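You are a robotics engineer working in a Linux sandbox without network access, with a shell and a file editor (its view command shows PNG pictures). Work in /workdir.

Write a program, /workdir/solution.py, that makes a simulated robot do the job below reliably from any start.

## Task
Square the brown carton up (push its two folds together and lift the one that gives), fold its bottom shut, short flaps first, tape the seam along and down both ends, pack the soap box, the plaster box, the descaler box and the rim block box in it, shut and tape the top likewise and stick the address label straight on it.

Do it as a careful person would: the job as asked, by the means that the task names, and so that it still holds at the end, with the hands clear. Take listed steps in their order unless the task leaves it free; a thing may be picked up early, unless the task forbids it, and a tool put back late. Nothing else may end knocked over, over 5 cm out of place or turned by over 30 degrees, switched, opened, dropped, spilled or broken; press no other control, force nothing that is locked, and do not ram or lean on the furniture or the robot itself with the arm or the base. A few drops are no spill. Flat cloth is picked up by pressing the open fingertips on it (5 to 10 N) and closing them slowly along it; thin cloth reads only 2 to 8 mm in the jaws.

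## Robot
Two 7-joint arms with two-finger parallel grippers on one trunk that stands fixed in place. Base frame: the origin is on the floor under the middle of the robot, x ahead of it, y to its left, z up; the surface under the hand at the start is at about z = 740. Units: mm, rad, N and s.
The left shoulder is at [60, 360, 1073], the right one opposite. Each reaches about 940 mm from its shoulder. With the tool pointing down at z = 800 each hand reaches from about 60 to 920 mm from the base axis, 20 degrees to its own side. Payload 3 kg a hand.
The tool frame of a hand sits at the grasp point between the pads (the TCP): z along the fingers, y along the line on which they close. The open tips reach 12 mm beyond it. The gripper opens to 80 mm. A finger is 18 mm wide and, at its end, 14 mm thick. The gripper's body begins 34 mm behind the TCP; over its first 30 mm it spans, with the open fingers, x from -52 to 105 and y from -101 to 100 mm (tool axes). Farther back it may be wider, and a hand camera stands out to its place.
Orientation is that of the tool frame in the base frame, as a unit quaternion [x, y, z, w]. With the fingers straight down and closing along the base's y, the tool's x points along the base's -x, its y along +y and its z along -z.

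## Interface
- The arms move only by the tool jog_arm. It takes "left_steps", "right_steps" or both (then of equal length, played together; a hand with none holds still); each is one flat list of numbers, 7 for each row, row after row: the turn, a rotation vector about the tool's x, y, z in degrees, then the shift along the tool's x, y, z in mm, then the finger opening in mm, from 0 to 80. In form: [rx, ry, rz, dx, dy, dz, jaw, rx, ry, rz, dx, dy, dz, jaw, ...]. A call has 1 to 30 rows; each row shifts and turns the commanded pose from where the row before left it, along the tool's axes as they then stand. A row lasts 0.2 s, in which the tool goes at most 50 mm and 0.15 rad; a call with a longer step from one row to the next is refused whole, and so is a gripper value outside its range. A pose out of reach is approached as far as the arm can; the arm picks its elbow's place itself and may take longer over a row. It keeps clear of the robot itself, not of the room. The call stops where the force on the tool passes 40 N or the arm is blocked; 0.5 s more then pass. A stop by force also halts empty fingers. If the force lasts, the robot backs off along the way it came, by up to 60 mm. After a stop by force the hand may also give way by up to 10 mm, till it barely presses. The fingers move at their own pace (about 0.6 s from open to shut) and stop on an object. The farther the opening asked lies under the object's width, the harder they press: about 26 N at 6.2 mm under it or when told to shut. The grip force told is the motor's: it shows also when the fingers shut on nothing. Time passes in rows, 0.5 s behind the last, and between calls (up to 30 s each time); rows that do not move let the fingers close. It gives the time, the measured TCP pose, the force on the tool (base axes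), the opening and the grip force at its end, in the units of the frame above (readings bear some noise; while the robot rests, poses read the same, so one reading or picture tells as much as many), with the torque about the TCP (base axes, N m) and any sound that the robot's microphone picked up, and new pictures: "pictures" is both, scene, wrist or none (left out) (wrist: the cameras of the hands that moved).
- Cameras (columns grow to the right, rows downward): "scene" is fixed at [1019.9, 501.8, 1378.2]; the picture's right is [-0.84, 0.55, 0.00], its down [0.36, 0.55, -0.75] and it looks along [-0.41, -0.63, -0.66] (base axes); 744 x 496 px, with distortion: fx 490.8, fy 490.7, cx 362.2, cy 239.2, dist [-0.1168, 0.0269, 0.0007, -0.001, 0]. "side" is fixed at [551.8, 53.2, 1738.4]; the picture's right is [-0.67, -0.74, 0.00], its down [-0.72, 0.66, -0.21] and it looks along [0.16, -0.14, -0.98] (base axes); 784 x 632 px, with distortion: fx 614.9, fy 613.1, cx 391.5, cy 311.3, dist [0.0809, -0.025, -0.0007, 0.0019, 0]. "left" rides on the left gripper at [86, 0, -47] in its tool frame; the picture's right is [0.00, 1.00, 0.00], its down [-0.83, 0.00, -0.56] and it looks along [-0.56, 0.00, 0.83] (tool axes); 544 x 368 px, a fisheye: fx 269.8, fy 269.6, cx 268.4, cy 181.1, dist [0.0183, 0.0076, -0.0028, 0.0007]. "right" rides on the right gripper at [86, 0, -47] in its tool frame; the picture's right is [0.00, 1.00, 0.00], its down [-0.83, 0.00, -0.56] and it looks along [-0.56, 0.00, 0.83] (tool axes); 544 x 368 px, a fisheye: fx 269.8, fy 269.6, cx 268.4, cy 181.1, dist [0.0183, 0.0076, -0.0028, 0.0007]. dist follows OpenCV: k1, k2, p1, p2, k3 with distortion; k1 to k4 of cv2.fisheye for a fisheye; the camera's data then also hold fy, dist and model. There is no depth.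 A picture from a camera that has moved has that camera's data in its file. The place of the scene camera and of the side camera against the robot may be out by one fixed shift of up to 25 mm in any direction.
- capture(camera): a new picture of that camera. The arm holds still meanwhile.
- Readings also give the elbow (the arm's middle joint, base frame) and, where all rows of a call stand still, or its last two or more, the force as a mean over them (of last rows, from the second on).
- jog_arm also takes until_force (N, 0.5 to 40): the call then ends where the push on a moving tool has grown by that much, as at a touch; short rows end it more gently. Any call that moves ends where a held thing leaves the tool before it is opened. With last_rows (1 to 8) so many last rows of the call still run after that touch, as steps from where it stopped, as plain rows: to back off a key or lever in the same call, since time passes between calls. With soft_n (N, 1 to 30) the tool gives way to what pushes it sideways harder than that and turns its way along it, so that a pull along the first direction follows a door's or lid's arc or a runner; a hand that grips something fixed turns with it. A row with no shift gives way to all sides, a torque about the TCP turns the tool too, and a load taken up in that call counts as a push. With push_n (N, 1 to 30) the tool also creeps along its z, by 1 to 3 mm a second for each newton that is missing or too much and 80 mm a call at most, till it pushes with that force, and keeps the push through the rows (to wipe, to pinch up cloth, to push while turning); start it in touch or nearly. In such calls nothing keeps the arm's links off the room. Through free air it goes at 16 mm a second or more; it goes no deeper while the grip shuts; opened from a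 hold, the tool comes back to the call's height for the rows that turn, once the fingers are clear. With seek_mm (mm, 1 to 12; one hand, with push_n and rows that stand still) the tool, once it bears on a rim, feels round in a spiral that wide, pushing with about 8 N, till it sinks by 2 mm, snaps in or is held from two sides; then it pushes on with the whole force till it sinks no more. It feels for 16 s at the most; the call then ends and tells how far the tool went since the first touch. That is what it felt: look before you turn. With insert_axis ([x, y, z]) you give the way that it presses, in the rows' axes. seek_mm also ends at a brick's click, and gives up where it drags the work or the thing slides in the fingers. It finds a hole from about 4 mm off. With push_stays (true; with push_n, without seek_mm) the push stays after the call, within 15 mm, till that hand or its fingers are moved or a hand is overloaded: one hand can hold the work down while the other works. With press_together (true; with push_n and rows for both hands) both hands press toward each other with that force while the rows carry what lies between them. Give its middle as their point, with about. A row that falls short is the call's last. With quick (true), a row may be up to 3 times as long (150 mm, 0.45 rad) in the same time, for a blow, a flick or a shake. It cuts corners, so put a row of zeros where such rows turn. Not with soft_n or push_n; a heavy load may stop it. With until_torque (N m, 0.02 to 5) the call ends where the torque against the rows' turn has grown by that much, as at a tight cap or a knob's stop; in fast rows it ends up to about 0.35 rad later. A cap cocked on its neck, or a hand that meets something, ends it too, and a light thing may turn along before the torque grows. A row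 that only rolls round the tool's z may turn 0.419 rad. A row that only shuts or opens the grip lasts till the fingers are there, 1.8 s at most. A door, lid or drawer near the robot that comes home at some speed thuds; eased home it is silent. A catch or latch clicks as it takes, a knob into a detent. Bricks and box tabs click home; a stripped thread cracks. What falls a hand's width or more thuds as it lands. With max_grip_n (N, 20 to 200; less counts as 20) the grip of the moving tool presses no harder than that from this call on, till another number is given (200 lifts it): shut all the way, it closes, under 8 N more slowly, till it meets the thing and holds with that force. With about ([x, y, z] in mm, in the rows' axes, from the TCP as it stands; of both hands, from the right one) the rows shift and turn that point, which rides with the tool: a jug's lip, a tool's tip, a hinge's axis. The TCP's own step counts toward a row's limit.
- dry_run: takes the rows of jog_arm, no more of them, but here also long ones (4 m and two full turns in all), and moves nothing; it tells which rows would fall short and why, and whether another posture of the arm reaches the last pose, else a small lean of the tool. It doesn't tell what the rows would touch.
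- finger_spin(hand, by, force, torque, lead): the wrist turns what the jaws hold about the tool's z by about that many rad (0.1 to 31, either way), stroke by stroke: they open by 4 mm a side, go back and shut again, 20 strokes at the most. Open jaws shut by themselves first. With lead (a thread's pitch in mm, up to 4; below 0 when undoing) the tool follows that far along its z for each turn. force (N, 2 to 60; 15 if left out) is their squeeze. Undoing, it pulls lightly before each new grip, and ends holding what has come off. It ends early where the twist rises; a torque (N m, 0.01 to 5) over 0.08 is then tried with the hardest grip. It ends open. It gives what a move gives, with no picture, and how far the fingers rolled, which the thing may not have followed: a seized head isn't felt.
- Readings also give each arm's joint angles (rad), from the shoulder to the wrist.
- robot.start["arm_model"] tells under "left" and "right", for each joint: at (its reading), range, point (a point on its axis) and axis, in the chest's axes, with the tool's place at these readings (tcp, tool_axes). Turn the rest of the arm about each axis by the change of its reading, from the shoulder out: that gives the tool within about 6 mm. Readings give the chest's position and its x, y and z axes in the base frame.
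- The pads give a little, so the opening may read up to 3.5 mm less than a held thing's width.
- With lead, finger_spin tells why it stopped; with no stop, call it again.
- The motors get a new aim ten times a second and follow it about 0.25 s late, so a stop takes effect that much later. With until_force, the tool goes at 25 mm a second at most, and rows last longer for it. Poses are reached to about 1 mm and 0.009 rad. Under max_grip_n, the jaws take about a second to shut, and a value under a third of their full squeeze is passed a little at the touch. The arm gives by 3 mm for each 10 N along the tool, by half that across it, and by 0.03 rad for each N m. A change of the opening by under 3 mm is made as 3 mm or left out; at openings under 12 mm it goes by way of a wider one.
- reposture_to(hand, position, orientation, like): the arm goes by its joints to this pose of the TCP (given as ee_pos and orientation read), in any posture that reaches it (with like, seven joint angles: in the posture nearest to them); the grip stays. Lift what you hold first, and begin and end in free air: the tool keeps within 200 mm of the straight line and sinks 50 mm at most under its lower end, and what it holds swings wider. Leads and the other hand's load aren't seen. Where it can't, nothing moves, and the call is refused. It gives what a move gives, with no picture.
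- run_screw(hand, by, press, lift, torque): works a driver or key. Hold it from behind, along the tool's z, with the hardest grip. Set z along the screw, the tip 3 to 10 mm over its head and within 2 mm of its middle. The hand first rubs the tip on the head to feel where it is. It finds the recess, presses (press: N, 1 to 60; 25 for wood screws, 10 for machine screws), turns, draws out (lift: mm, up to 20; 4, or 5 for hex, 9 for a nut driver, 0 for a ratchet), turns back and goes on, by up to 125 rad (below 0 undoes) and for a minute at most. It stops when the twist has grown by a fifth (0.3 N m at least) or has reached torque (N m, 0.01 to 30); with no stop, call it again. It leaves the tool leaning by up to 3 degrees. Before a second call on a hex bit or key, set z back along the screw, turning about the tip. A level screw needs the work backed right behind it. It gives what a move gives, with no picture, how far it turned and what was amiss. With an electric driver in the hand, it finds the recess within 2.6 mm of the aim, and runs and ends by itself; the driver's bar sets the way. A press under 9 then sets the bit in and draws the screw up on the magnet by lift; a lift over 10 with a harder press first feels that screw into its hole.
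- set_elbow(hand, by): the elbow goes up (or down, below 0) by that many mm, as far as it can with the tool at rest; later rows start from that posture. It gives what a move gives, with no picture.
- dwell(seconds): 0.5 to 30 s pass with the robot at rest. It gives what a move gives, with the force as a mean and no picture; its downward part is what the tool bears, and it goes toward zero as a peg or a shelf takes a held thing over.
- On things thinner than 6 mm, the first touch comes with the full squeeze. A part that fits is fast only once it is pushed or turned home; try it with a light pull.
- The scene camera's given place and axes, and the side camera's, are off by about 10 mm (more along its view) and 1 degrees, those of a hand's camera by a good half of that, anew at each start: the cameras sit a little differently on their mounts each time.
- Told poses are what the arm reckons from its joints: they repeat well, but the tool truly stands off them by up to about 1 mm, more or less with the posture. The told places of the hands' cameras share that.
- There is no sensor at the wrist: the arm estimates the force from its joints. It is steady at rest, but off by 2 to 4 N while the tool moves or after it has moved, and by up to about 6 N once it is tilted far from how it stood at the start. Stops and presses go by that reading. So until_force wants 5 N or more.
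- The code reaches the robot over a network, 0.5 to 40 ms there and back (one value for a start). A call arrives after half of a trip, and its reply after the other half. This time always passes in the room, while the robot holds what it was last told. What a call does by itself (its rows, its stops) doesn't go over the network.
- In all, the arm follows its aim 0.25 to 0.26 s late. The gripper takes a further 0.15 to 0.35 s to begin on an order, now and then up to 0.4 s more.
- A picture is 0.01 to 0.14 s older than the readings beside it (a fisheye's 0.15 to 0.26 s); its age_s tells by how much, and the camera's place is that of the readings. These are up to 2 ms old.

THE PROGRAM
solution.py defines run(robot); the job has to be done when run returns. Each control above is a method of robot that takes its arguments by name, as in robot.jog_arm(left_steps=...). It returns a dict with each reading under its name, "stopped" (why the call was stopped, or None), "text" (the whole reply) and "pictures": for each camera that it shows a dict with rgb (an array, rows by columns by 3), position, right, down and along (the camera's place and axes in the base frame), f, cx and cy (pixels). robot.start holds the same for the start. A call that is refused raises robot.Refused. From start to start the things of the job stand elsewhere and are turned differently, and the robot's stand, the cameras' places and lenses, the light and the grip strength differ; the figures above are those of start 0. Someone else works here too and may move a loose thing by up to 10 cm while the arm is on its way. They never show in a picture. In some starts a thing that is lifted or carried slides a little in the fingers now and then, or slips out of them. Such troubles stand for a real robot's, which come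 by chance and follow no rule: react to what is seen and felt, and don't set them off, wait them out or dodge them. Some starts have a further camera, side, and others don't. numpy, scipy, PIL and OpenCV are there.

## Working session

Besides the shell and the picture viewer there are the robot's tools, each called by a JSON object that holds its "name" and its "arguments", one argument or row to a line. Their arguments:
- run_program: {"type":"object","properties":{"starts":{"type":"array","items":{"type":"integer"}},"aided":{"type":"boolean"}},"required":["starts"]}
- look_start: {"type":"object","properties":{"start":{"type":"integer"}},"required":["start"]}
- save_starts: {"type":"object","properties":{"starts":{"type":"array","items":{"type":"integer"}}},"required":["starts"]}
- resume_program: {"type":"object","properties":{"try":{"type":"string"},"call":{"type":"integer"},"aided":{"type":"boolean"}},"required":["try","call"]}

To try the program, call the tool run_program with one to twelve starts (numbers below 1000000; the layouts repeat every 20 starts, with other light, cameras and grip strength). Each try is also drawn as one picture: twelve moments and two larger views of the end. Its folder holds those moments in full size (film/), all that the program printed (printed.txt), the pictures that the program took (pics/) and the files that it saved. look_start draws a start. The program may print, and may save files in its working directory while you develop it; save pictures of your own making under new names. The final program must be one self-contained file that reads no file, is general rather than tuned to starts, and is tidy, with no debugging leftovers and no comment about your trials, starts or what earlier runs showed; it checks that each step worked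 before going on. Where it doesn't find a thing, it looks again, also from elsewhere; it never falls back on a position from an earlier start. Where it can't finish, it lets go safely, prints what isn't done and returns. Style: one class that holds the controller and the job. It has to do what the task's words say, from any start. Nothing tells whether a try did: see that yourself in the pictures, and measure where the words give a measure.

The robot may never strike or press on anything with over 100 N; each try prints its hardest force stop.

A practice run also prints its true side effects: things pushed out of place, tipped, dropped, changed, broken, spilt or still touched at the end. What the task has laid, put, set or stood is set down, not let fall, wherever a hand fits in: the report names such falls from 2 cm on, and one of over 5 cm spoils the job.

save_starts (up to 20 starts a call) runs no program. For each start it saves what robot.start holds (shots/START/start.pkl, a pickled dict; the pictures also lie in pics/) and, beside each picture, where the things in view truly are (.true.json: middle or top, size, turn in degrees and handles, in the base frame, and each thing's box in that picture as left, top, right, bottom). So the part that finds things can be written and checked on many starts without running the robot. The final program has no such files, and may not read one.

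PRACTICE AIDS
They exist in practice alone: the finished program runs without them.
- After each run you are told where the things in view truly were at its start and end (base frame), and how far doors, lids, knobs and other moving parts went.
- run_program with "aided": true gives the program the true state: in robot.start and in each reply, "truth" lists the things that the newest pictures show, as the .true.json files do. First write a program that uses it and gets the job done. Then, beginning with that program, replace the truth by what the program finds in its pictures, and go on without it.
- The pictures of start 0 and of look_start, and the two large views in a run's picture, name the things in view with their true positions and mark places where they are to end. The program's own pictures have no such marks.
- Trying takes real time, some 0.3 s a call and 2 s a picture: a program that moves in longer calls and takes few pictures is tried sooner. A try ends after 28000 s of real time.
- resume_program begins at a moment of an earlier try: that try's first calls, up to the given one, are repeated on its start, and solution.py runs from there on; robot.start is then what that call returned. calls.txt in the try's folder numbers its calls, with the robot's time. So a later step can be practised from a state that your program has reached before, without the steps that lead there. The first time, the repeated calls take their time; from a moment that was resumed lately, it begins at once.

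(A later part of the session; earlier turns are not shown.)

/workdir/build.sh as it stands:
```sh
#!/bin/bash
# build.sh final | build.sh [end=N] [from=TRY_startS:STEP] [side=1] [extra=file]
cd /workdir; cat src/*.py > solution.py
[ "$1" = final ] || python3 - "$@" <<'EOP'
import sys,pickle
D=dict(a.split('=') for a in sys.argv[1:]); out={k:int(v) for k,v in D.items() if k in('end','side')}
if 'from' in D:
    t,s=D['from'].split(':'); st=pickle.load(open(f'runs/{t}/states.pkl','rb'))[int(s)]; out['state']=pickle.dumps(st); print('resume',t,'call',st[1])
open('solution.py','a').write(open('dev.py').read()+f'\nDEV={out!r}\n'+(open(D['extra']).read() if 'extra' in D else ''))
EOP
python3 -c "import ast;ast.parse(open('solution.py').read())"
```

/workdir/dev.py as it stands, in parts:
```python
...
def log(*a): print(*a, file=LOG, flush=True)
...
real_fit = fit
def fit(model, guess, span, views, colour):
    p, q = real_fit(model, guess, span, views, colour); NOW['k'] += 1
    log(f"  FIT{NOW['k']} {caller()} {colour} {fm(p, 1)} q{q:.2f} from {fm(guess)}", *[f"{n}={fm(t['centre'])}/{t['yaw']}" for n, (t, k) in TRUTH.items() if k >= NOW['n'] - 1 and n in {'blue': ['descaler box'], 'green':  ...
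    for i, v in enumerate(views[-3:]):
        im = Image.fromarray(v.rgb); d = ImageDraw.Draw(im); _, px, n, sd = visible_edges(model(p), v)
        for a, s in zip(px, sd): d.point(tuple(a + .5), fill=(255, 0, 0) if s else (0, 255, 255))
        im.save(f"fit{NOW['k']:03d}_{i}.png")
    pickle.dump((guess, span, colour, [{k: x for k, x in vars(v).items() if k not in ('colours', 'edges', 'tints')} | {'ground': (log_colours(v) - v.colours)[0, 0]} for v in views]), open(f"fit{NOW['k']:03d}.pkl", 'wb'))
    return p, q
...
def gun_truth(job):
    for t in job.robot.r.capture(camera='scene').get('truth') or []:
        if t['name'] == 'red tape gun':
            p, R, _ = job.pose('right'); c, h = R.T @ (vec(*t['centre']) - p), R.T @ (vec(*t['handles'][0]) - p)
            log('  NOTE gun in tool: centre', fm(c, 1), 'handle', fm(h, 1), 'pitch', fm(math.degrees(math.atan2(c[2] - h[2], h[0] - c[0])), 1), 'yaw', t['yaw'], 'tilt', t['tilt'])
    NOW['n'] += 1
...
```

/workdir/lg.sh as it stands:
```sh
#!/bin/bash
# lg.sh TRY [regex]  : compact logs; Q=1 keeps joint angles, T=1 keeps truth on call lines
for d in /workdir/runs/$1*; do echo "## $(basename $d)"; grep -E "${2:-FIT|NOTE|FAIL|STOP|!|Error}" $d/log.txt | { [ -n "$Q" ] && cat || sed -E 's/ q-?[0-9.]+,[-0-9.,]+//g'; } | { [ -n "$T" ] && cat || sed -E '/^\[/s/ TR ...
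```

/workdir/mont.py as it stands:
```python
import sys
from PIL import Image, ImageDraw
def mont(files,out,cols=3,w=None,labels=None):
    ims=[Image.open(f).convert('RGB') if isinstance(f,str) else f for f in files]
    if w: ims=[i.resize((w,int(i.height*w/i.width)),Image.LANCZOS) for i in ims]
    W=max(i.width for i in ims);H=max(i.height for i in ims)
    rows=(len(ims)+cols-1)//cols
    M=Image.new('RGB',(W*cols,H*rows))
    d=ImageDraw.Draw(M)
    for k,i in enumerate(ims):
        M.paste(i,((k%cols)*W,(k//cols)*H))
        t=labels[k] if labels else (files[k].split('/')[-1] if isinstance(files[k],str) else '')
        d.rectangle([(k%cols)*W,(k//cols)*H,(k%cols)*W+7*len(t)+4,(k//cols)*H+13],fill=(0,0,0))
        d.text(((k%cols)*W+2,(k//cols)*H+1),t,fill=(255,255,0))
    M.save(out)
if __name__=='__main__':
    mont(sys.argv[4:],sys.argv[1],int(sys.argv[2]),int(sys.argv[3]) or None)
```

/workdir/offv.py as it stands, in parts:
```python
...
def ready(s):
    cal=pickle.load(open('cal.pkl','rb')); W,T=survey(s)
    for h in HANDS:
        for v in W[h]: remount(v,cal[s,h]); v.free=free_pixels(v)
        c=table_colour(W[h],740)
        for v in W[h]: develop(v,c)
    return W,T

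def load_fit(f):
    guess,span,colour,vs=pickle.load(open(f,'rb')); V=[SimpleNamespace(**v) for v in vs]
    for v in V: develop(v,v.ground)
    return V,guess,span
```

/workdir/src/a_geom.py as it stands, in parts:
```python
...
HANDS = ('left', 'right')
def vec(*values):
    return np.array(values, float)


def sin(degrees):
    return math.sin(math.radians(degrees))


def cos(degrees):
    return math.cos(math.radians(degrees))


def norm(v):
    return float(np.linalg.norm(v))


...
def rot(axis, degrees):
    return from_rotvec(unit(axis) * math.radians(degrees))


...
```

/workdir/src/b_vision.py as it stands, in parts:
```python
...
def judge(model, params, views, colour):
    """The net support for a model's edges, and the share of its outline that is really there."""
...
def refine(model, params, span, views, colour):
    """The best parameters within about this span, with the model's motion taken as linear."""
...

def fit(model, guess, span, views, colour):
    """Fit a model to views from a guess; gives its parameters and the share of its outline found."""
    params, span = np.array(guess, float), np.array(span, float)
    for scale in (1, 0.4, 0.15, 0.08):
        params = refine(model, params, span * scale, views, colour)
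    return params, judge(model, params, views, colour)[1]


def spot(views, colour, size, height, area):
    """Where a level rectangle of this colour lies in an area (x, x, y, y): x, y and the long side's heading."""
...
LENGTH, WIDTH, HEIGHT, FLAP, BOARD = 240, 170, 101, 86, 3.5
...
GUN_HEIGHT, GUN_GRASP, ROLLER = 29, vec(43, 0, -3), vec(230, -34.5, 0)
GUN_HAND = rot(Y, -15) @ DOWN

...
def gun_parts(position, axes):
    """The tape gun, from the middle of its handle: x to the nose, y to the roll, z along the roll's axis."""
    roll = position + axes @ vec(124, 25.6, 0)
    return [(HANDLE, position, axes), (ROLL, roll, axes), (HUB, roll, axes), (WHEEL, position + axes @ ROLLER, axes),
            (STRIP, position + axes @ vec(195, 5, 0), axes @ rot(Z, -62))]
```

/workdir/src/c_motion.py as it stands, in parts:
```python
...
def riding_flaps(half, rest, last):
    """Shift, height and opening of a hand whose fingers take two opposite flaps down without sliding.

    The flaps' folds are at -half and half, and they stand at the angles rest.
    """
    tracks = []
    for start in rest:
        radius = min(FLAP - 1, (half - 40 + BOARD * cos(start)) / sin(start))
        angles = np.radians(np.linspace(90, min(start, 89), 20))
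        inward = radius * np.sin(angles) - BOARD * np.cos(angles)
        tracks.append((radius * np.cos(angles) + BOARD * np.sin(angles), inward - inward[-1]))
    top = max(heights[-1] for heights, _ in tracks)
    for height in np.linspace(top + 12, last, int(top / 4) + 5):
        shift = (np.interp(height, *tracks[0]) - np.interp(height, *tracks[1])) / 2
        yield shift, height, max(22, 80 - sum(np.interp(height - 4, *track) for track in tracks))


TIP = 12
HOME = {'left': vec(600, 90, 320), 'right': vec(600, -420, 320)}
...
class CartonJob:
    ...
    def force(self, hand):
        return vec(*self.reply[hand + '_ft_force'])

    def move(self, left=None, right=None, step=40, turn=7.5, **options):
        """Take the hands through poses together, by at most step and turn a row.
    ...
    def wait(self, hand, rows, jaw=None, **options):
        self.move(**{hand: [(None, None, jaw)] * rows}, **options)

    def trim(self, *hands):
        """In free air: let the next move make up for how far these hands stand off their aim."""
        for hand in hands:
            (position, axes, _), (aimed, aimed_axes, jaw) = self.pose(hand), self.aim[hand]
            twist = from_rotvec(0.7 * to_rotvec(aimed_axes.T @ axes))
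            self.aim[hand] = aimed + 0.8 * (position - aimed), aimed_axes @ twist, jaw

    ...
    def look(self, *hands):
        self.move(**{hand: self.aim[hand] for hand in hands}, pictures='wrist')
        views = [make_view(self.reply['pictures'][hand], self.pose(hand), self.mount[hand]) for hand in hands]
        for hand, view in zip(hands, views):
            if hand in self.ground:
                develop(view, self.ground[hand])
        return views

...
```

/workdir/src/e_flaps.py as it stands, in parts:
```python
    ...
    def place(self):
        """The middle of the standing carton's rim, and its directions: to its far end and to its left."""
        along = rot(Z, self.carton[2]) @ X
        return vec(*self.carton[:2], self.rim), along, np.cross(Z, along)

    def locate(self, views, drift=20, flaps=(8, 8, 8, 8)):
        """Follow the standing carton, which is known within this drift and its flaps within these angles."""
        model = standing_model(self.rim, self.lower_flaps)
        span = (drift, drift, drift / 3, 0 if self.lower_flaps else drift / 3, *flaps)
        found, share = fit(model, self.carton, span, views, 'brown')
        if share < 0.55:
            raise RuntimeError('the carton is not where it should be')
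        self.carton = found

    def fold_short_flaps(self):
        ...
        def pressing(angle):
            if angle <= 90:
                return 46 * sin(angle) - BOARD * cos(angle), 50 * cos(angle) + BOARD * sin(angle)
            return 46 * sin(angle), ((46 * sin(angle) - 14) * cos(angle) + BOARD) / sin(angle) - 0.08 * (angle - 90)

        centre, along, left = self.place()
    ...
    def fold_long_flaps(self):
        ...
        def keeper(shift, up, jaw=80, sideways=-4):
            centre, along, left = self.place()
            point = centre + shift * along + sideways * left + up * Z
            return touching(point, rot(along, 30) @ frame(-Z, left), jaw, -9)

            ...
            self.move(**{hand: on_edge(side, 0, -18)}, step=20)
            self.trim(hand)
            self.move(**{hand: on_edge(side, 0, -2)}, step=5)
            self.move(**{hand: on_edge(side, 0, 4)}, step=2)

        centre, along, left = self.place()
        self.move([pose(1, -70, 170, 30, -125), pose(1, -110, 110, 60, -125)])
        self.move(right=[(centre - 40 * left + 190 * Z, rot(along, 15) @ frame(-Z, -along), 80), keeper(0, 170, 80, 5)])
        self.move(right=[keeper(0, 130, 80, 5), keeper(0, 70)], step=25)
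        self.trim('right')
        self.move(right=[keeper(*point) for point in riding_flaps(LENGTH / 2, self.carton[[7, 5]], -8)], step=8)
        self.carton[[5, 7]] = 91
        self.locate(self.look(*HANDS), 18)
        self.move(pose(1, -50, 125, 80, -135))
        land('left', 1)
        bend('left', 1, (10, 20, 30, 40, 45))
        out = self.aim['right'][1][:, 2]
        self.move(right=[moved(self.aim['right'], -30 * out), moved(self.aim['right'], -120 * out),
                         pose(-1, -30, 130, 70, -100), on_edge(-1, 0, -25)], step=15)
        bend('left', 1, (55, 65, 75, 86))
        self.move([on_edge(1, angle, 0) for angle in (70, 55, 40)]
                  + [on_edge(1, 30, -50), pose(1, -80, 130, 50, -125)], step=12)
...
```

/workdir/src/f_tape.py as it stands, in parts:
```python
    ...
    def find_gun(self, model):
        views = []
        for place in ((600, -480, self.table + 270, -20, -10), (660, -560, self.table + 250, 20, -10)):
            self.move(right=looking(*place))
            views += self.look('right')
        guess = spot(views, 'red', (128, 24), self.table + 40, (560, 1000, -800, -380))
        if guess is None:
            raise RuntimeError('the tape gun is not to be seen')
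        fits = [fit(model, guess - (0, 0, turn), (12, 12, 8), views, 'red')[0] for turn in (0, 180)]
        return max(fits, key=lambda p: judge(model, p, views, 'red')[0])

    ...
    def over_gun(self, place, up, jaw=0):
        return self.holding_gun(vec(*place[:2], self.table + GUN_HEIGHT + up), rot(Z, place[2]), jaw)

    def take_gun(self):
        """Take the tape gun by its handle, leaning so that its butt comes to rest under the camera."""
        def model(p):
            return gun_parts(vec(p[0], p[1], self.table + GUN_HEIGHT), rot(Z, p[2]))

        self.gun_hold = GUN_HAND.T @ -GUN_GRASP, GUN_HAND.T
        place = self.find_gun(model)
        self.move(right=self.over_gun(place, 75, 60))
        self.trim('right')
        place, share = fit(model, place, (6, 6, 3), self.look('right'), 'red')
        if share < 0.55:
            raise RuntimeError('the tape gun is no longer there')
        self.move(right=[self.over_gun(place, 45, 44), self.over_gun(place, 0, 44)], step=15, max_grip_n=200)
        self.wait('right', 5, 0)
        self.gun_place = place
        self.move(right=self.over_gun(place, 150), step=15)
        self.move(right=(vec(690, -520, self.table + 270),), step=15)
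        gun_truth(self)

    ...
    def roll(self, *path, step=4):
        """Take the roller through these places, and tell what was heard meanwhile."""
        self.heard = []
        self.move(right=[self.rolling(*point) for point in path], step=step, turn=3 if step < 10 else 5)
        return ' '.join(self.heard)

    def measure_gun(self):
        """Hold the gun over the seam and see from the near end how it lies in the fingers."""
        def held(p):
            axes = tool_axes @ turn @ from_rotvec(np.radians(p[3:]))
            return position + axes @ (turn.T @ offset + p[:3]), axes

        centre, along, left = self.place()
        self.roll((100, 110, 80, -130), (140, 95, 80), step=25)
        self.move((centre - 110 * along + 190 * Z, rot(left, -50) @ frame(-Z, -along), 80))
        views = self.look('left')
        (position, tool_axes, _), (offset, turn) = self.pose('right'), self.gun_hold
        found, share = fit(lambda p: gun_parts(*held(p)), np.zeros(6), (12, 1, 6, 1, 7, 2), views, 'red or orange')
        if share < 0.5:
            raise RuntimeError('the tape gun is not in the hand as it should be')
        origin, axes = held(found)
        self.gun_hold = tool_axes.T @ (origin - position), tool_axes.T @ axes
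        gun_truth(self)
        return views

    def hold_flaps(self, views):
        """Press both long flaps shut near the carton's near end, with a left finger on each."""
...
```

View /workdir/v/a.png

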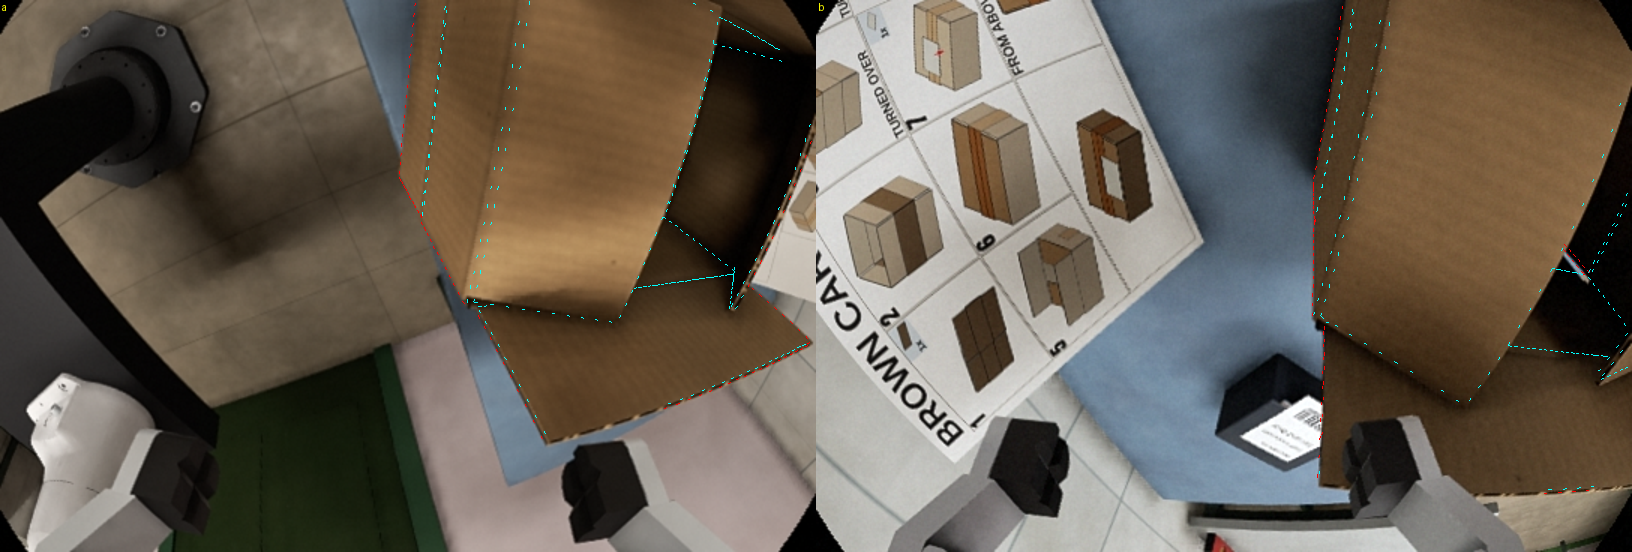

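```bash
cd /workdir && python3 - <<'EOF'
p='/workdir/src/b_vision.py'; s=open(p).read()
s=s.replace('''def fit(model, guess, span, views, colour):
    """Fit a model to views from a guess; gives its parameters and the share of its outline found."""
    params, span = np.array(guess, float), np.array(span, float)
    for scale in (1, 0.4, 0.15, 0.08):
        params = refine(model, params, span * scale, views, colour)
''','''def fit(model, guess, span, views, colour, scan=()):
    """Fit a model to views from a guess; gives its parameters and the share of its outline found.

    The parameters named in scan move few edges, and are also tried one by one over their whole span.
    """
    params, span = np.array(guess, float), np.array(span, float)
    for scale in (1, 0.4, 0.15, 0.08):
        params = refine(model, params, span * scale, views, colour)
        for i in scan if scale == 0.15 else ():
            values = np.r_[params[i], guess[i] + np.arange(-span[i], span[i] + 1, 2.5)]
            trials = np.where(np.arange(len(span)) == i, values[:, None], params)
            params = max(trials, key=lambda p: judge(model, p, views, colour)[0])
''')
open(p,'w').write(s)
p='/workdir/dev.py'; s=open(p).read()
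s=s.replace("def fit(model, guess, span, views, colour):\n    p, q = real_fit(model, guess, span, views, colour)","def fit(model, guess, span, views, colour, scan=()):\n    p, q = real_fit(model, guess, span, views, colour, scan)")
open(p,'w').write(s)
p='/workdir/src/c_motion.py'; s=open(p).read()
i=s.index("    tracks = []"); j=s.index("TIP = 12")
s=s[:i]+'''    tracks = []
    for start in rest:
        radius = min(FLAP - 1, (half - 40 + BOARD * cos(start)) / sin(start))
        angles = np.radians(np.linspace(90, min(start, 89), 20))
        tracks.append((radius * np.cos(angles) + BOARD * np.sin(angles), radius * np.sin(angles) - BOARD * np.cos(angles)))
    top = max(heights[-1] for heights, _ in tracks)
    for height in np.linspace(top + 12, last, int(top / 4) + 5):
        first, second = (np.interp(height + 2, *track) for track in tracks)
        yield (first - second) / 2, height, float(np.clip(2 * half - first - second, 22, 80))


'''+s[j:]
open(p,'w').write(s)
p='/workdir/src/e_flaps.py'; s=open(p).read()
s=s.replace("fit(model, self.carton, span, views, 'brown')","fit(model, self.carton, span, views, 'brown', [i for i in range(4, 8) if span[i] > 8])")
s=s.replace('''            return 46 * sin(angle), ((46 * sin(angle) - 14) * cos(angle) + BOARD) / sin(angle) - 0.08 * (angle - 90)
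''','''            lever = 32 - 0.16 * (angle - 90)
            return lever + 14, (lever * cos(angle) + BOARD) / sin(angle) - 0.15 * (angle - 90)
''')
s=s.replace('''        self.move(right=[keeper(0, 130, 80, 5), keeper(0, 70)], step=25)
        self.trim('right')
''','''        self.locate(self.look(*HANDS), 6, (4, 10, 4, 10))
        self.move(right=[keeper(0, 130, 80, 5), keeper(0, 70)], step=25)
        self.trim('right')
''')
s=s.replace("self.locate(self.look(*HANDS), 18)\n","self.locate(self.look(*HANDS), 15, (6, 0, 6, 0))\n")
open(p,'w').write(s)
EOF
./build.sh from=061_start7:3 side=1
```

```text
resume 061_start7 call 49
```

{"name": "resume_program", "arguments": {
  "try": "061_start7",
  "call": 49,
  "aided": true
}}

```text
start 7: the program ran to its end; ended at 180 s after 49 calls; force stops 0; side effects: none; picture: runs/065_start7/film.png
truly, at the start (base frame, mm): brown carton middle [737.0, -208.0, 742.0], turned -106.0 degrees; soap box middle [791.0, 51.0, 755.0], turned -98.0 degrees; brown carton inside top [694.0, -196.0, 828.0], turned -106.0 degrees; plaster box middle [790.0, 188.0, 753.0], turned -75.0 degrees; descaler box middle [669.0, 31.0, 757.0], turned -85.0 degrees; rim block box middle [675.0, 164.0, 756.0], turned -102.0 degrees; address label middle [912.0, 109.0, 815.0], turned -54.0 degrees; brown carton back bottom flap middle [599.0, -345.0, 752.0], turned to 0.0 degrees (shut 90.0, open 0.0); brown carton right bottom flap middle [593.0, -380.0, 745.0], turned to -0.0 degrees (shut 90.0, open 0.0); brown carton back wall middle [690.0, -372.0, 752.0], turned to 178.0 degrees (shut 90.0, open 0.0); brown carton right wall middle [680.0, -405.0, 745.0], turned to 2.0 degrees (shut 90.0, open 0.0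); brown carton front bottom flap middle [647.0, -182.0, 742.0], turned to 0.0 degrees (shut 90.0, open 0.0); brown carton left bottom flap middle [661.0, -150.0, 749.0], turned to 0.0 degrees (shut 90.0, open 0.0); brown carton back top flap middle [780.0, -398.0, 752.0], turned to 0.0 degrees (shut 90.0, open 0.0); brown carton right top flap middle [766.0, -430.0, 745.0], turned to -0.0 degrees (shut 90.0, open 0.0); brown carton left wall middle [747.0, -175.0, 749.0], turned to 2.0 degrees (shut 90.0, open 0.0)
truly, at the end (base frame, mm): brown carton middle [728.0, -107.0, 876.0], turned 157.0 degrees; soap box middle [791.0, 51.0, 755.0], turned -98.0 degrees; brown carton inside top [694.0, -187.0, 921.0], turned 157.0 degrees; plaster box middle [790.0, 188.0, 753.0], turned -75.0 degrees; descaler box middle [669.0, 31.0, 757.0], turned -85.0 degrees; rim block box middle [675.0, 164.0, 756.0], turned -102.0 degrees; address label middle [912.0, 109.0, 815.0], turned -54.0 degrees; red tape gun middle [784.0, -586.0, 769.0], turned 10.0 degrees; brown carton front bottom flap middle [718.0, -132.0, 961.0], turned to 39.0 degrees (shut 90.0, open 0.0); brown carton right bottom flap middle [618.0, -157.0, 924.0], turned to 88.7 degrees (shut 90.0, open 0.0); brown carton right wall middle [579.0, -139.0, 876.0], turned to 87.8 degrees (shut 90.0, open 0.0); brown carton back bottom flap middle [666.0, -237.0, 959.0], turned to 43.3 degrees (shut 90.0, open 0.0); brown carton right top flap middle [580.0, -139.0, 787.0], turned to 1.3 degrees (shut 90.0, open 0.0); brown carton back wall middle [655.0, -265.0, 876.0], turned to 92.2 degrees (shut 90.0, open 0.0); brown carton front top flap middle [728.0, -108.0, 783.0], turned to 0.8 degrees (shut 90.0,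 open 0.0); brown carton back top flap middle [655.0, -264.0, 783.0], turned to 1.2 degrees (shut 90.0, open 0.0)
truly, parts that move: brown carton back bottom flap turns from 90 (shut) to 0 (open) degrees: 0 at the start, -1.1 to 88.3 on the way, 43.3 at the end; brown carton right bottom flap turns from 90 (shut) to 0 (open) degrees: -0 at the start, -0 to 135.8 on the way, 88.7 at the end; brown carton back wall turns from 90 (shut) to 0 (open) degrees: 178 at the start, 53.5 to 178 on the way, 92.2 at the end; brown carton right wall turns from 90 (shut) to 0 (open) degrees: 2 at the start, 2 to 126.5 on the way, 87.8 at the end; brown carton front bottom flap turns from 90 (shut) to 0 (open) degrees: 0 at the start, -0.6 to 87.2 on the way, 39 at the end; brown carton left bottom flap turns from 90 (shut) to 0 (open) degrees: 0 at the start, 0 to 128.7 on the way, 88.6 at the end; brown carton back top flap turns from 90 (shut) to 0 (open) degrees: 0 at the start, -1.3 to 1.5 on the way, 1.2 at the end; brown carton right top flap turns from 90 (shut) to 0 (open) degrees: -0 at the start, -0 to 1.3 on the way, 1.3 at the end
```

```bash
cd /workdir && T=1 W=250 ./lg.sh 065 "FIT|FAIL|NOTE|short_flaps|move_both|!" | cut -c1-200 | sed -E 's/ [fklr][WT]-?[0-9]+//g; s/ fw=[-0-9,]+\// \//' | head -70; P=runs/065_start7; python3 mont.py v/a.png 3 0 $(ls $P/fit*_*.png | tail -3)
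```

```text
## 065_start7
[50] 90s fold_short_flaps:783 |l 697,12,1095 F-1,1,-0 w80 |r 686,-365,1096 F-1,-1,1 w80 TR /161/90 c=692,-177
[52] 91s fold_short_flaps:785 |l 696,12,1096 F-1,1,-0 w80 |r 686,-365,1096 F-0,-2,2 w80 TR /161/90 c=692,-177
  FIT1 locate:763 691,-176.6,-19.5,84.6,-1.5,-1.5,-0.6,-0.6 q0.88 TR /161/90 c=692,-177
[53] 96s fold_short_flaps:786 |l 498,-136,1047 F-0,0,0 w80 |r 866,-210,1047 F-1,-1,-0 w66 TR /161/90 c=692,-177
[55] 97s fold_short_flaps:788 |l 498,-136,1047 F-1,0,0 w80 |r 866,-210,1048 F-0,-1,-0 w66 TR /161/90 c=692,-177
  FIT2 locate:763 692.4,-177.8,-18.5,84.1,-1.4,1,-1.1,0.3 q0.77 TR /161/90 c=692,-177
[56] 99s fold_short_flaps:789 |l 499,-141,978 F-0,1,2 w80 |r 869,-208,1001 F2,-1,4 w65 TR lB6 /161/90 c=692,-177
[57] 104s fold_short_flaps:790 |l 556,-161,900 F0,1,8 w80 |r 819,-191,921 F-1,0,7 w66 TR lB129 rB136 /162/90 c=694,-178.5
[58] 108s fold_short_flaps:792 |l 508,-144,1048 F-1,1,0 w80 |r 855,-204,1047 F-0,-1,0 w66 TR lB66 rB71 /160/90 c=689.5,-178
[60] 108s fold_short_flaps:795 |l 507,-144,1048 F-0,1,1 w80 |r 855,-204,1047 F-0,-0,0 w66 TR lB66 rB71 /160/90 c=689.5,-178
  FIT3 locate:763 689.5,-179.2,-19.8,87.5,-0.5,65.3,-2.2,70.3 q0.84 TR lB66 rB71 /160/90 c=689.5,-178
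  FIT4 locate:763 688.2,-176.7,-20.5,87.6,0.1,64.5,-0.4,72.8 q0.77 TR lB66 rB71 /160/90 c=689.5,-178
  FIT5 locate:763 693.4,-179.3,-21,87.6,0.9,91,0.4,91 q0.58 TR fB-1 kB-1 lB91 rB92 /159/90 c=694.5,-181
  FIT6 locate:763 689.7,-187.7,-23.9,87,-0.4,87.1,40.4,92.8 q0.86 TR fB42 lB88 rB85 /155/90 c=691.5,-185
  FIT7 find_gun:860 red 702,-617.3,10.1 q0.32 red tape gun=784,-586,769/10 
  FIT8 find_gun:860 red 701.9,-617.3,-169.8 q0.32 red tape gun=784,-586,769/10 
  FIT9 take_gun:880 red 704.6,-616.8,10.3 q0.18 red tape gun=784,-586,769/10 
FAILED the tape gun is no longer there
```

View /workdir/v/a.png

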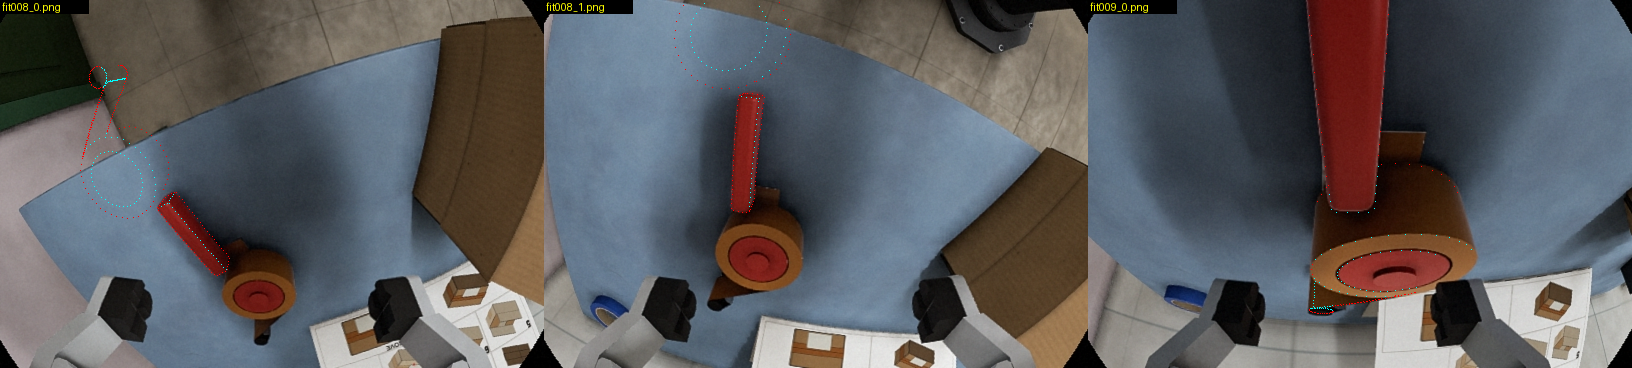

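```bash
cd /workdir && sed -i "s/(12, 12, 8), views, 'red')/(12, 12, 8), views, GUN_COLOUR)/; s/judge(model, p, views, 'red')/judge(model, p, views, GUN_COLOUR)/; s/self.look('right'), 'red')/self.look('right'), GUN_COLOUR)/; s/views, 'red or orange')/views, GUN_COLOUR)/" src/f_tape.py && sed -i "s/^GUN_HAND = /GUN_COLOUR, GUN_HAND = 'red or orange', /" src/b_vision.py && sed -i "s/'red': \['red tape gun'\]/'red or orange': ['red tape gun']/" dev.py && cat > t1.py <<'EOF'
from offv import *
gm=lambda p: gun_parts(vec(p[0],p[1],769),rot(Z,p[2]))
for f in ('007','009'):
    W,g,sp=load_fit(f'runs/065_start7/fit{f}.pkl'); print(f,fit(gm,g,sp,W,GUN_COLOUR),fit(gm,g+vec(20,20,0),sp,W,GUN_COLOUR))
for s in range(9):
    W,T=ready(s); V=W['right']; g=spot(V,'red',(128,24),780,(560,1000,-800,-380)); print(s,g,[fit(gm,g-(0,0,t),(12,12,8),V[:1]+V[3:4],GUN_COLOUR) for t in (0,180)])
EOF
python3 t1.py; ./build.sh from=065_start7:5 side=1
```

```text
007 (array([ 702.07, -617.24,   10.04]), np.float64(0.7685714285714286)) (array([ 721.89, -613.67,   10.36]), np.float64(0.24068767908309455))
009 (array([ 707.09, -616.31,    9.98]), np.float64(0.7086614173228346)) (array([ 712.09, -597.57,    4.25]), np.float64(0.3333333333333333))
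0 [ 704. -616.   12.] [(array([ 702.57, -615.77,    9.89]), np.float64(0.7647058823529411)), (array([ 704.13, -615.56, -170.06]), np.float64(0.28391167192429023))]
1 [ 700. -616.   12.] [(array([ 698.53, -617.69,    9.82]), np.float64(0.7579365079365079)), (array([ 699.78, -617.35, -169.92]), np.float64(0.2783171521035599))]
2 [ 700. -616.   12.] [(array([ 700.13, -616.69,   10.04]), np.float64(0.7578125)), (array([ 700.49, -616.59, -170.03]), np.float64(0.28164556962025317))]
3 [ 700. -616.   12.] [(array([ 701.8 , -615.59,    9.84]), np.float64(0.7555555555555555)), (array([ 701.44, -615.67, -170.28]), np.float64(0.26537216828478966))]
4 [ 700. -616.   12.] [(array([ 700.74, -616.87,    9.86]), np.float64(0.775)), (array([ 700.93, -616.82, -169.93]), np.float64(0.32326283987915405))]
5 [ 704. -616.   12.] [(array([ 701.54, -616.85,   10.04]), np.float64(0.7568627450980392)), (array([ 701.98, -616.83, -169.83]), np.float64(0.28343949044585987))]
6 [ 700. -620.   12.] [(array([ 701.21, -618.34,   10.22]), np.float64(0.7403100775193798)), (array([ 700.49, -618.46, -169.94]), np.float64(0.2898089171974522))]
7 [ 700. -620.    6.] [(array([ 702.91, -616.9 ,   10.1 ]), np.float64(0.7770700636942676)), (array([ 701.21, -617.3 , -170.18]), np.float64(0.3303834808259587))]
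8 [ 700. -616.   12.] [(array([ 701.33, -616.17,   10.04]), np.float64(0.7894736842105263)), (array([ 701.1 , -616.14, -169.59]), np.float64(0.3203592814371258))]
resume 065_start7 call 88
```

```bash
cd /workdir && python3 - <<'EOF'
p='/workdir/src/f_tape.py'; s=open(p).read()
i=s.index("        place = self.find_gun(model)\n"); j=s.index("        self.move(right=[self.over_gun(place, 45, 44)")
s=s[:i]+'''        place = self.find_gun(model)
        self.move(right=self.over_gun(place, 75, 60))
        self.trim('right')
        close, share = fit(model, place, (8, 8, 3), self.look('right'), GUN_COLOUR)
        if share < 0.5 or norm((close - place) * (0.5, 1, 1)) > 6:
            raise RuntimeError('the tape gun is no longer there')
'''+s[j:]
open(p,'w').write(s)
EOF
./build.sh from=065_start7:5 side=1
```

```text
resume 065_start7 call 88
```

{"name": "resume_program", "arguments": {
  "try": "065_start7",
  "call": 88,
  "aided": true
}}

```text
start 7: the program ran to its end; ended at 337 s after 80 calls; force stops 0; side effects: none; picture: runs/066_start7/film.png
truly, at the start (base frame, mm): brown carton middle [737.0, -208.0, 742.0], turned -106.0 degrees; soap box middle [791.0, 51.0, 755.0], turned -98.0 degrees; brown carton inside top [694.0, -196.0, 828.0], turned -106.0 degrees; plaster box middle [790.0, 188.0, 753.0], turned -75.0 degrees; descaler box middle [669.0, 31.0, 757.0], turned -85.0 degrees; rim block box middle [675.0, 164.0, 756.0], turned -102.0 degrees; address label middle [912.0, 109.0, 815.0], turned -54.0 degrees; brown carton back bottom flap middle [599.0, -345.0, 752.0], turned to 0.0 degrees (shut 90.0, open 0.0); brown carton right bottom flap middle [593.0, -380.0, 745.0], turned to -0.0 degrees (shut 90.0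, open 0.0); brown carton back wall middle [690.0, -372.0, 752.0], turned to 178.0 degrees (shut 90.0, open 0.0); brown carton right wall middle [680.0, -405.0, 745.0], turned to 2.0 degrees (shut 90.0, open 0.0); brown carton front bottom flap middle [647.0, -182.0, 742.0], turned to 0.0 degrees (shut 90.0, open 0.0); brown carton left bottom flap middle [661.0, -150.0, 749.0], turned to 0.0 degrees (shut 90.0, open 0.0); brown carton back top flap middle [780.0, -398.0, 752.0], turned to 0.0 degrees (shut 90.0, open 0.0); brown carton right top flap middle [766.0, -430.0, 745.0], turned to -0.0 degrees (shut 90.0, open 0.0); brown carton left wall middle [747.0, -175.0, 749.0], turned to 2.0 degrees (shut 90.0, open 0.0)
truly, at the end (base frame, mm): brown carton middle [657.0, -62.0, 792.0], turned -19.0 degrees; soap box middle [791.0, 51.0, 755.0], turned -98.0 degrees; plaster box middle [790.0, 188.0, 753.0], turned -75.0 degrees; descaler box middle [669.0, 31.0, 757.0], turned -85.0 degrees; rim block box middle [675.0, 164.0, 756.0], turned -102.0 degrees; address label middle [912.0, 109.0, 815.0], turned -54.0 degrees; brown carton back top flap middle [607.0, -228.0, 886.0], turned to 0.9 degrees (shut 90.0, open 0.0); brown carton front top flap middle [657.0, -63.0, 886.0], turned to 1.2 degrees (shut 90.0, open 0.0); brown carton left top flap middle [517.0, -106.0, 882.0], turned to 0.0 degrees (shut 90.0, open 0.0); brown carton back wall middle [607.0, -228.0, 792.0], turned to 92.2 degrees (shut 90.0, open 0.0); brown carton left wall middle [517.0, -106.0, 792.0], turned to 87.8 degrees (shut 90.0, open 0.0); brown carton right top flap middle [747.0, -184.0, 882.0], turned to 1.3 degrees (shut 90.0, open 0.0); brown carton left bottom flap middle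 [558.0, -118.0, 746.0], turned to 89.9 degrees (shut 90.0, open 0.0); brown carton front bottom flap middle [643.0, -103.0, 742.0], turned to 90.2 degrees (shut 90.0, open 0.0); brown carton back bottom flap middle [621.0, -187.0, 742.0], turned to 90.2 degrees (shut 90.0, open 0.0); brown carton right wall middle [747.0, -185.0, 792.0], turned to 87.8 degrees (shut 90.0, open 0.0)
truly, parts that move: brown carton back bottom flap turns from 90 (shut) to 0 (open) degrees: 0 at the start, -1.1 to 90.3 on the way, 90.2 at the end; brown carton right bottom flap turns from 90 (shut) to 0 (open) degrees: -0 at the start, -0 to 135.8 on the way, 90 at the end; brown carton back wall turns from 90 (shut) to 0 (open) degrees: 178 at the start, 90.5 to 178 on the way, 92.2 at the end; brown carton right wall turns from 90 (shut) to 0 (open) degrees: 2 at the start, 2 to 89.5 on the way, 87.8 at the end; brown carton front bottom flap turns from 90 (shut) to 0 (open) degrees: 0 at the start, -0.6 to 90.3 on the way, 90.2 at the end; brown carton left bottom flap turns from 90 (shut) to 0 (open) degrees: 0 at the start, 0 to 128.7 on the way, 89.9 at the end; brown carton back top flap turns from 90 (shut) to 0 (open) degrees: 0 at the start, -0.6 to 1.6 on the way, 0.9 at the end; brown carton right top flap turns from 90 (shut) to 0 (open) degrees: -0 at the start, -0 to 1.3 on the way, 1.3 at the end
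```

```bash
cd /workdir && T=1 W=250 ./lg.sh 066 "FIT|FAIL|NOTE|!|==" | cut -c1-200 | sed -E 's/ [fklr][WT]-?[0-9]+//g; s/ fw=[-0-9,]+\// \//' | head -70; P=runs/066_start7; python3 mont.py v/a.png 3 0 $P/fit004_0.png $P/fit006_0.png $P/fit007_0.png $P/fit007_1.png $P/fit008_0.png $P/fit008_1.png
```

```text
## 066_start7
== 5 gun
  FIT1 find_gun:860 red or orange 702.1,-617.2,10 q0.78 red tape gun=784,-586,769/10 
  FIT2 find_gun:860 red or orange 701.8,-617.3,-170 q0.30 red tape gun=784,-586,769/10 
  FIT3 take_gun:880 red or orange 706.3,-616.2,10 q0.71 red tape gun=784,-586,769/10 
  NOTE gun in tool: centre -42.6,16.3,10.2 handle 47,-0.7,-16.3 pitch 16.5 yaw 10 tilt 2
== done; resume step 6 at call 102
== 6 tape
  FIT4 measure_gun:913 red or orange -3.2,0.1,-1.2,0.1,1.7,0.1 q0.81 red tape gun=843,-253,1172/-14 
  NOTE gun in tool: centre -43,18.2,9.4 handle 46.6,0.7,-17.5 pitch 16.7 yaw -14 tilt 92
  FIT5 locate:763 691.6,-186,-22.9,87.9,42.8,88,38.2,88 q0.69 TR fB39 kB43 lB89 rB89 /157/90 c=691.5,-186
  FIT6 locate:763 689.9,-188,-22.1,87.8,89.8,90,89.5,90 q0.65 TR fB90 kB90 lB90 rB90 /158/90 c=690,-188
[120] 224s roll:899 |r 812,-236,1129 F2,-3,0 w22 ! heard: rip TR fB90 kB90 lB90 rB90 /158/90 c=689.5,-188.5
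[122] 231s roll:899 |r 689,-186,1123 F2,-2,10 w26 ! heard: rip, rip TR fB90 kB90 lB90 rB90 /158/90 c=689.5,-188.5
[126] 245s roll:899 |r 524,-118,1090 F1,-4,3 w25 ! heard: rip, rip, rip, rip TR fB90 kB90 lB90 rB90 /158/90 c=689.5,-189
[127] 247s roll:899 |r 486,-103,1084 F1,-4,2 w24 ! heard: rip TR fB90 kB90 lB90 rB90 /158/90 c=690,-189
[129] 254s roll:899 |r 438,-83,1030 F-3,-2,-1 w24 ! heard: rip TR fB90 kB90 lB90 rB90 /158/90 c=690.5,-189
[134] 270s roll:899 |r 432,-298,1213 F1,-2,-2 w22 ! heard: snap TR fB90 kB90 lB90 rB90 /158/90 c=691.5,-188.5
  NOTE gun in tool: centre -46.7,17.1,10.7 handle 43.6,0.8,-16.4 pitch 16.7 yaw -23 tilt 90
== done; resume step 7 at call 136
== 7 return
== done; resume step 8 at call 142
== 8 check
  FIT7 locate:763 691.7,-187.7,-21.9,87.9,89.8,90,89.5,90 q0.89 TR fB90 kB90 lB90 rB90 /158/90 c=691.5,-188.5
== done; resume step 9 at call 151
== 9 turn
  NOTE clamp 24.2
  NOTE clamp 26.6
  NOTE clamp 31.4
  NOTE clamp 17.3
  FIT8 locate:763 635.6,-145.2,-19.1,90,0.6,1.3,0.1,0.1 q0.80 TR fB90 kB90 lB90 /-19/90 c=632,-145
== done; resume step 10 at call 167
```

View /workdir/v/a.png

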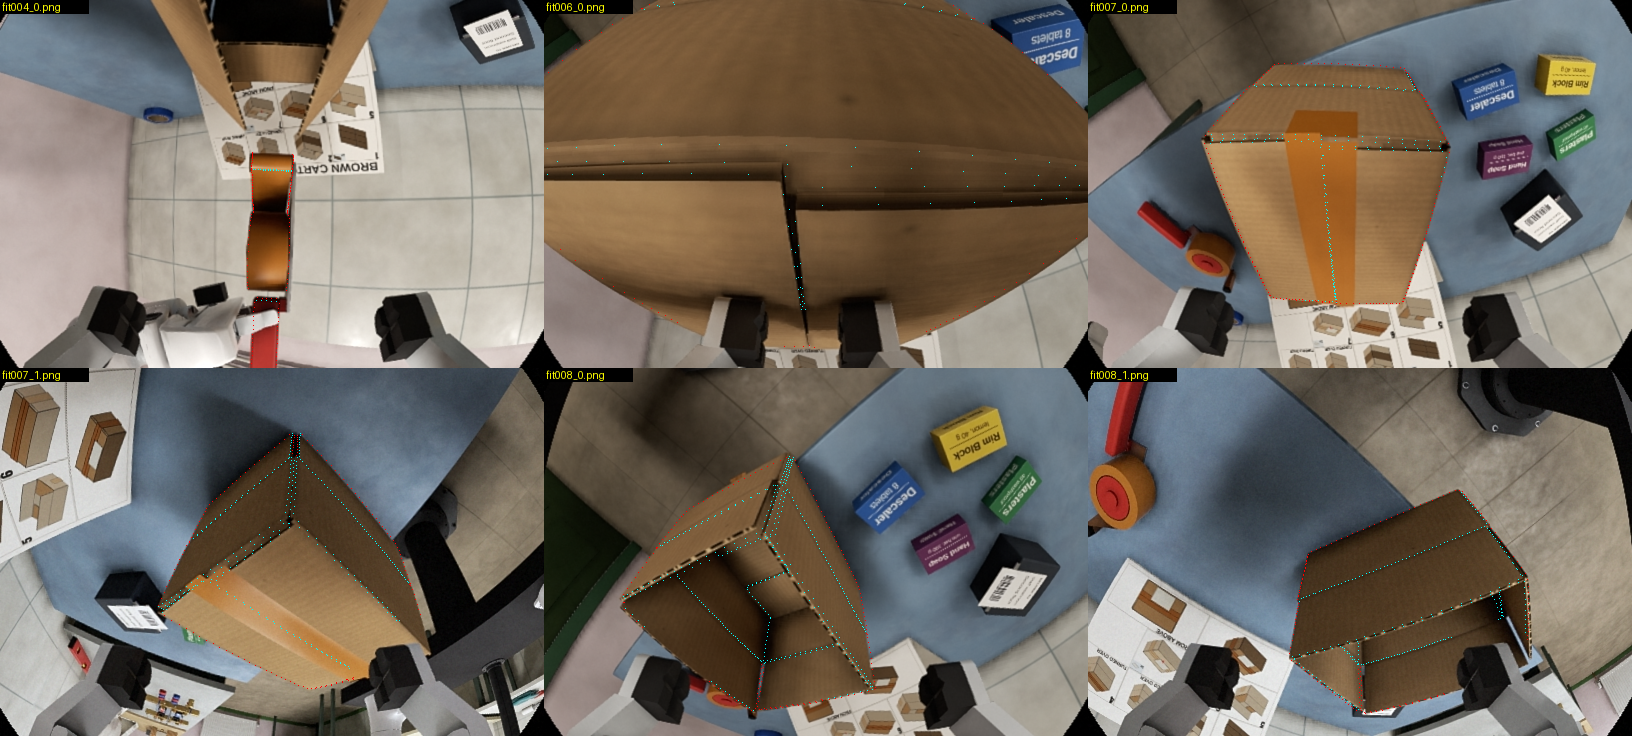

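```bash
cd /workdir && W=150 ./lg.sh 066 "roll:|tape_seam" | cut -c1-120; grep -E "touch|up-|corner|press|z-|al[0-9]|off" runs/044_start*/log.txt | cut -c1-150 | head -40
```

```text
## 066_start7
[103] 196s roll:899 |r 776,-293,1220 F-1,-4,-2 w22
[104] 197s roll:899 |r 820,-241,1212 F1,-2,-2 w22
[116] 214s roll:899 |r 900,-270,1058 F0,-3,-2 w22
[117] 215s roll:899 |r 881,-264,1056 F1,-3,-2 w22
[118] 217s roll:899 |r 862,-257,1057 F5,-4,-2 w23
[119] 220s roll:899 |r 862,-256,1102 F3,-5,-2 w23
[120] 224s roll:899 |r 812,-236,1129 F2,-3,0 w22 ! heard: rip
[121] 227s roll:899 |r 798,-230,1130 F1,-4,21 w22
[122] 231s roll:899 |r 689,-186,1123 F2,-2,10 w26 ! heard: rip, rip
[123] 233s tape_seam:953 |l 627,-162,963 F-2,2,-0 w22
[124] 237s tape_seam:954 |l 680,-129,957 F-1,1,1 w80
[125] 239s tape_seam:958 |l 681,-130,944 F-5,4,12 w80
[126] 245s roll:899 |r 524,-118,1090 F1,-4,3 w25 ! heard: rip, rip, rip, rip
[127] 247s roll:899 |r 486,-103,1084 F1,-4,2 w24 ! heard: rip
[128] 252s roll:899 |r 413,-74,1029 F1,-3,-2 w22
[129] 254s roll:899 |r 438,-83,1030 F-3,-2,-1 w24 ! heard: rip
[130] 257s roll:899 |r 439,-83,991 F-1,-2,-1 w24
[131] 263s roll:899 |r 522,-117,1061 F-7,2,7 w25
[132] 264s roll:899 |r 529,-120,1065 F-6,-0,6 w25
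[133] 267s roll:899 |r 448,-88,1063 F2,-2,-2 w24
[134] 270s roll:899 |r 432,-298,1213 F1,-2,-2 w22 ! heard: snap
[135] 270s tape_seam:966 |l 681,-131,1018 F-1,0,-0 w80
[101] 213s al48 | r 498,-91,1048 err 1,4,2/1 F -4.0,2.6,-1.9 w23.4
[102] 215s al54 | r 513,-96,1056 err 1,3,2/1 F -4.7,2.0,-3.8 w23.4
[103] 216s al60 | r 527,-101,1064 err 2,3,2/1 F -2.2,-0.1,-4.1 w23.4
[104] 218s al66 | r 541,-105,1071 err 0,4,3/1 F -5.2,2.0,0.4 w23.4
[105] 219s al72 | r 557,-111,1076 err 0,4,5/1 F -5.5,3.5,4.4 w23.4
[115] 229s off | r 453,-289,1217 err 0,2,2/1 F 0.5,0.8,-4.2 w22.1
```

```bash
cd /workdir && for t in 041 042 054 055 056 057; do echo "# $t"; grep -hE " (touch|up-?[0-9]*|corner|press|z-?[0-9]+|al[0-9]+|off) |rip|snap" runs/${t}_start*/log.txt | cut -c1-100 | sed -E 's/ err [-0-9,/]+//' | head -${N:-12}; done; grep -hE " (z-?[0-9]+|al[0-9]+|off) |snap" runs/057_start*/log.txt runs/056_start*/log.txt| cut -c1-100 | sed -E 's/ err [-0-9,/]+//'|head -30
```

```text
# 041
[77] 163s touch | r 889,-230,1055 F 5.3,-1.4,-4.1 w22.4
[78] 166s up | r 889,-230,1101 F 3.6,-1.1,-4.8 w22.4
     ! heard: rip, rip
[80] 170s corner | r 838,-212,1122 F 5.2,-1.3,-3.2 w23.4
     ! heard: rip, rip
     ! heard: rip, rip
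# 042
[77] 161s touch | r 890,-229,1055 F 3.8,-2.3,-3.9 w22.1
[78] 164s up | r 890,-229,1101 F 3.4,-1.1,-4.4 w22.1
     ! heard: rip
[79] 169s corner | r 830,-209,1136 F 1.9,-1.7,2.7 w22.1
     ! heard: rip, rip
[80] 172s press | r 815,-202,1130 F 1.7,-0.4,10.9 w22.1
     ! heard: rip, rip
     ! heard: rip, rip
     ! heard: rip
[87] 181s left up | l 636,-158,962 F -1.0,2.0,-3.1 w24.4
     ! heard: rip
     ! heard: rip
# 054
[230] 483s grip | r 742,-611,767 F -1.5,-1.7,4.6 w22.1
[236] 500s touch | r 851,-232,958 F 4.1,-1.2,-4.1 w22.8
     ! heard: rip
[237] 502s up | r 850,-231,977 F 1.3,-0.7,-5.7 w23.1
     ! heard: rip
[238] 503s up | r 850,-231,997 F 2.1,-0.2,-4.5 w23.1
     ! heard: snap, rip
[239] 505s up | r 851,-231,1016 F 3.0,0.1,-5.1 w23.1
[240] 509s corner | r 800,-207,1048 F 0.4,0.7,-2.7 w22.1
[241] 512s press | r 785,-199,1049 F 0.6,0.3,23.1 w22.1
     ! heard: rip
     ! heard: rip, rip
# 055
# 056
# 057
[239] 501s touch | r 850,-231,974 F 3.6,-0.3,-5.3 w22.8
     ! heard: rip, snap, rip
[240] 502s up-37 | r 850,-231,982 F 2.4,0.1,-4.7 w22.8
     ! heard: snap, rip
[241] 503s up-29 | r 850,-231,990 F 2.6,-1.9,-4.8 w22.8
[242] 504s up-21 | r 850,-231,998 F 2.8,-1.7,-5.9 w23.1
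     ! heard: rip
[243] 505s up-13 | r 850,-231,1006 F 4.3,-0.8,-6.2 w23.1
[244] 506s up-5 | r 850,-231,1014 F 3.3,-1.2,-5.6 w23.1
     ! heard: rip
[245] 507s corner | r 851,-231,1021 F 1.5,-0.9,-4.1 w23.1
[246] 509s corner | r 835,-223,1041 F 0.7,-0.3,-3.8 w22.1
     ! heard: rip, snap, rip
     ! heard: snap, rip
[266] 549s z-14 | r 426,-44,941 F -3.9,2.3,-2.8 w23.4
[267] 550s z-22 | r 427,-44,933 F -3.1,2.4,-3.6 w23.4
[268] 551s z-30 | r 427,-44,925 F -4.4,2.4,-3.4 w23.4
[269] 552s z-38 | r 427,-44,917 F -4.6,3.0,-3.2 w23.4
     ! heard: snap, rip
[270] 553s z-45 | r 428,-44,910 F -3.4,1.6,-3.6 w23.4
[271] 555s al35 | r 448,-54,934 F -2.0,1.7,-4.9 w23.4
[272] 558s al45 | r 470,-63,955 F -2.0,1.2,-5.1 w23.4
     ! heard: snap
[273] 560s al55 | r 493,-73,971 F -1.8,1.6,-4.8 w23.4
[274] 562s al65 | r 516,-82,983 F -6.5,3.6,-0.2 w23.1
[275] 563s off | r 496,-74,977 F 1.3,0.8,-4.0 w22.1
[276] 564s off | r 477,-66,977 F 0.7,0.4,-4.5 w22.1
[277] 566s off | r 441,-50,977 F 0.7,1.2,-3.3 w22.1
[278] 567s off | r 404,-34,977 F 1.1,0.4,-4.7 w22.1
[279] 570s off | r 419,-258,1133 F -1.1,0.2,-5.0 w22.1
[284] 584s off | r 745,-611,918 F -0.2,-0.8,-0.9 w43.9
```

```bash
cd /workdir && cat > x1.py <<'EOF'
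def after(job):
    job.hold_flaps(job.measure_gun())
    centre, along, left = job.place()
    def F():
        job.wait('right', 4); return job.force('right') @ along
    job.roll((160, 60, 90), (160, -45, 100), step=25)
    for al, x in ((100, 128), (100, 118), (100, 106), (112, 120), (122, 120)):
        try:
            job.roll((143, -50, al), step=8); job.trim('right'); job.roll((142, -50, al)); f0 = F()
            h = job.roll((x, -50, al), step=3); f1 = F(); gun_truth(job)
            log('  NOTE', al, x, 'touch', h, round(f1 - f0, 1))
            for z in (-35, -20, -8):
                h = job.roll((x, z, al)); log('  NOTE   z', z, h, round(F() - f0, 1), job.reply['right_gripper_width'], job.reply['right_finger_force'])
            log('  NOTE   off', job.roll((143, -8, al)))
        except RuntimeError as e: log('  NOTE', e)
        job.robot.capture(camera='scene')
    job.roll((160, 0, 100), (160, 100, 90), step=20)
EOF
./build.sh from=066_start7:6 end=6 side=1 extra=x1.py
```

```text
resume 066_start7 call 102
```

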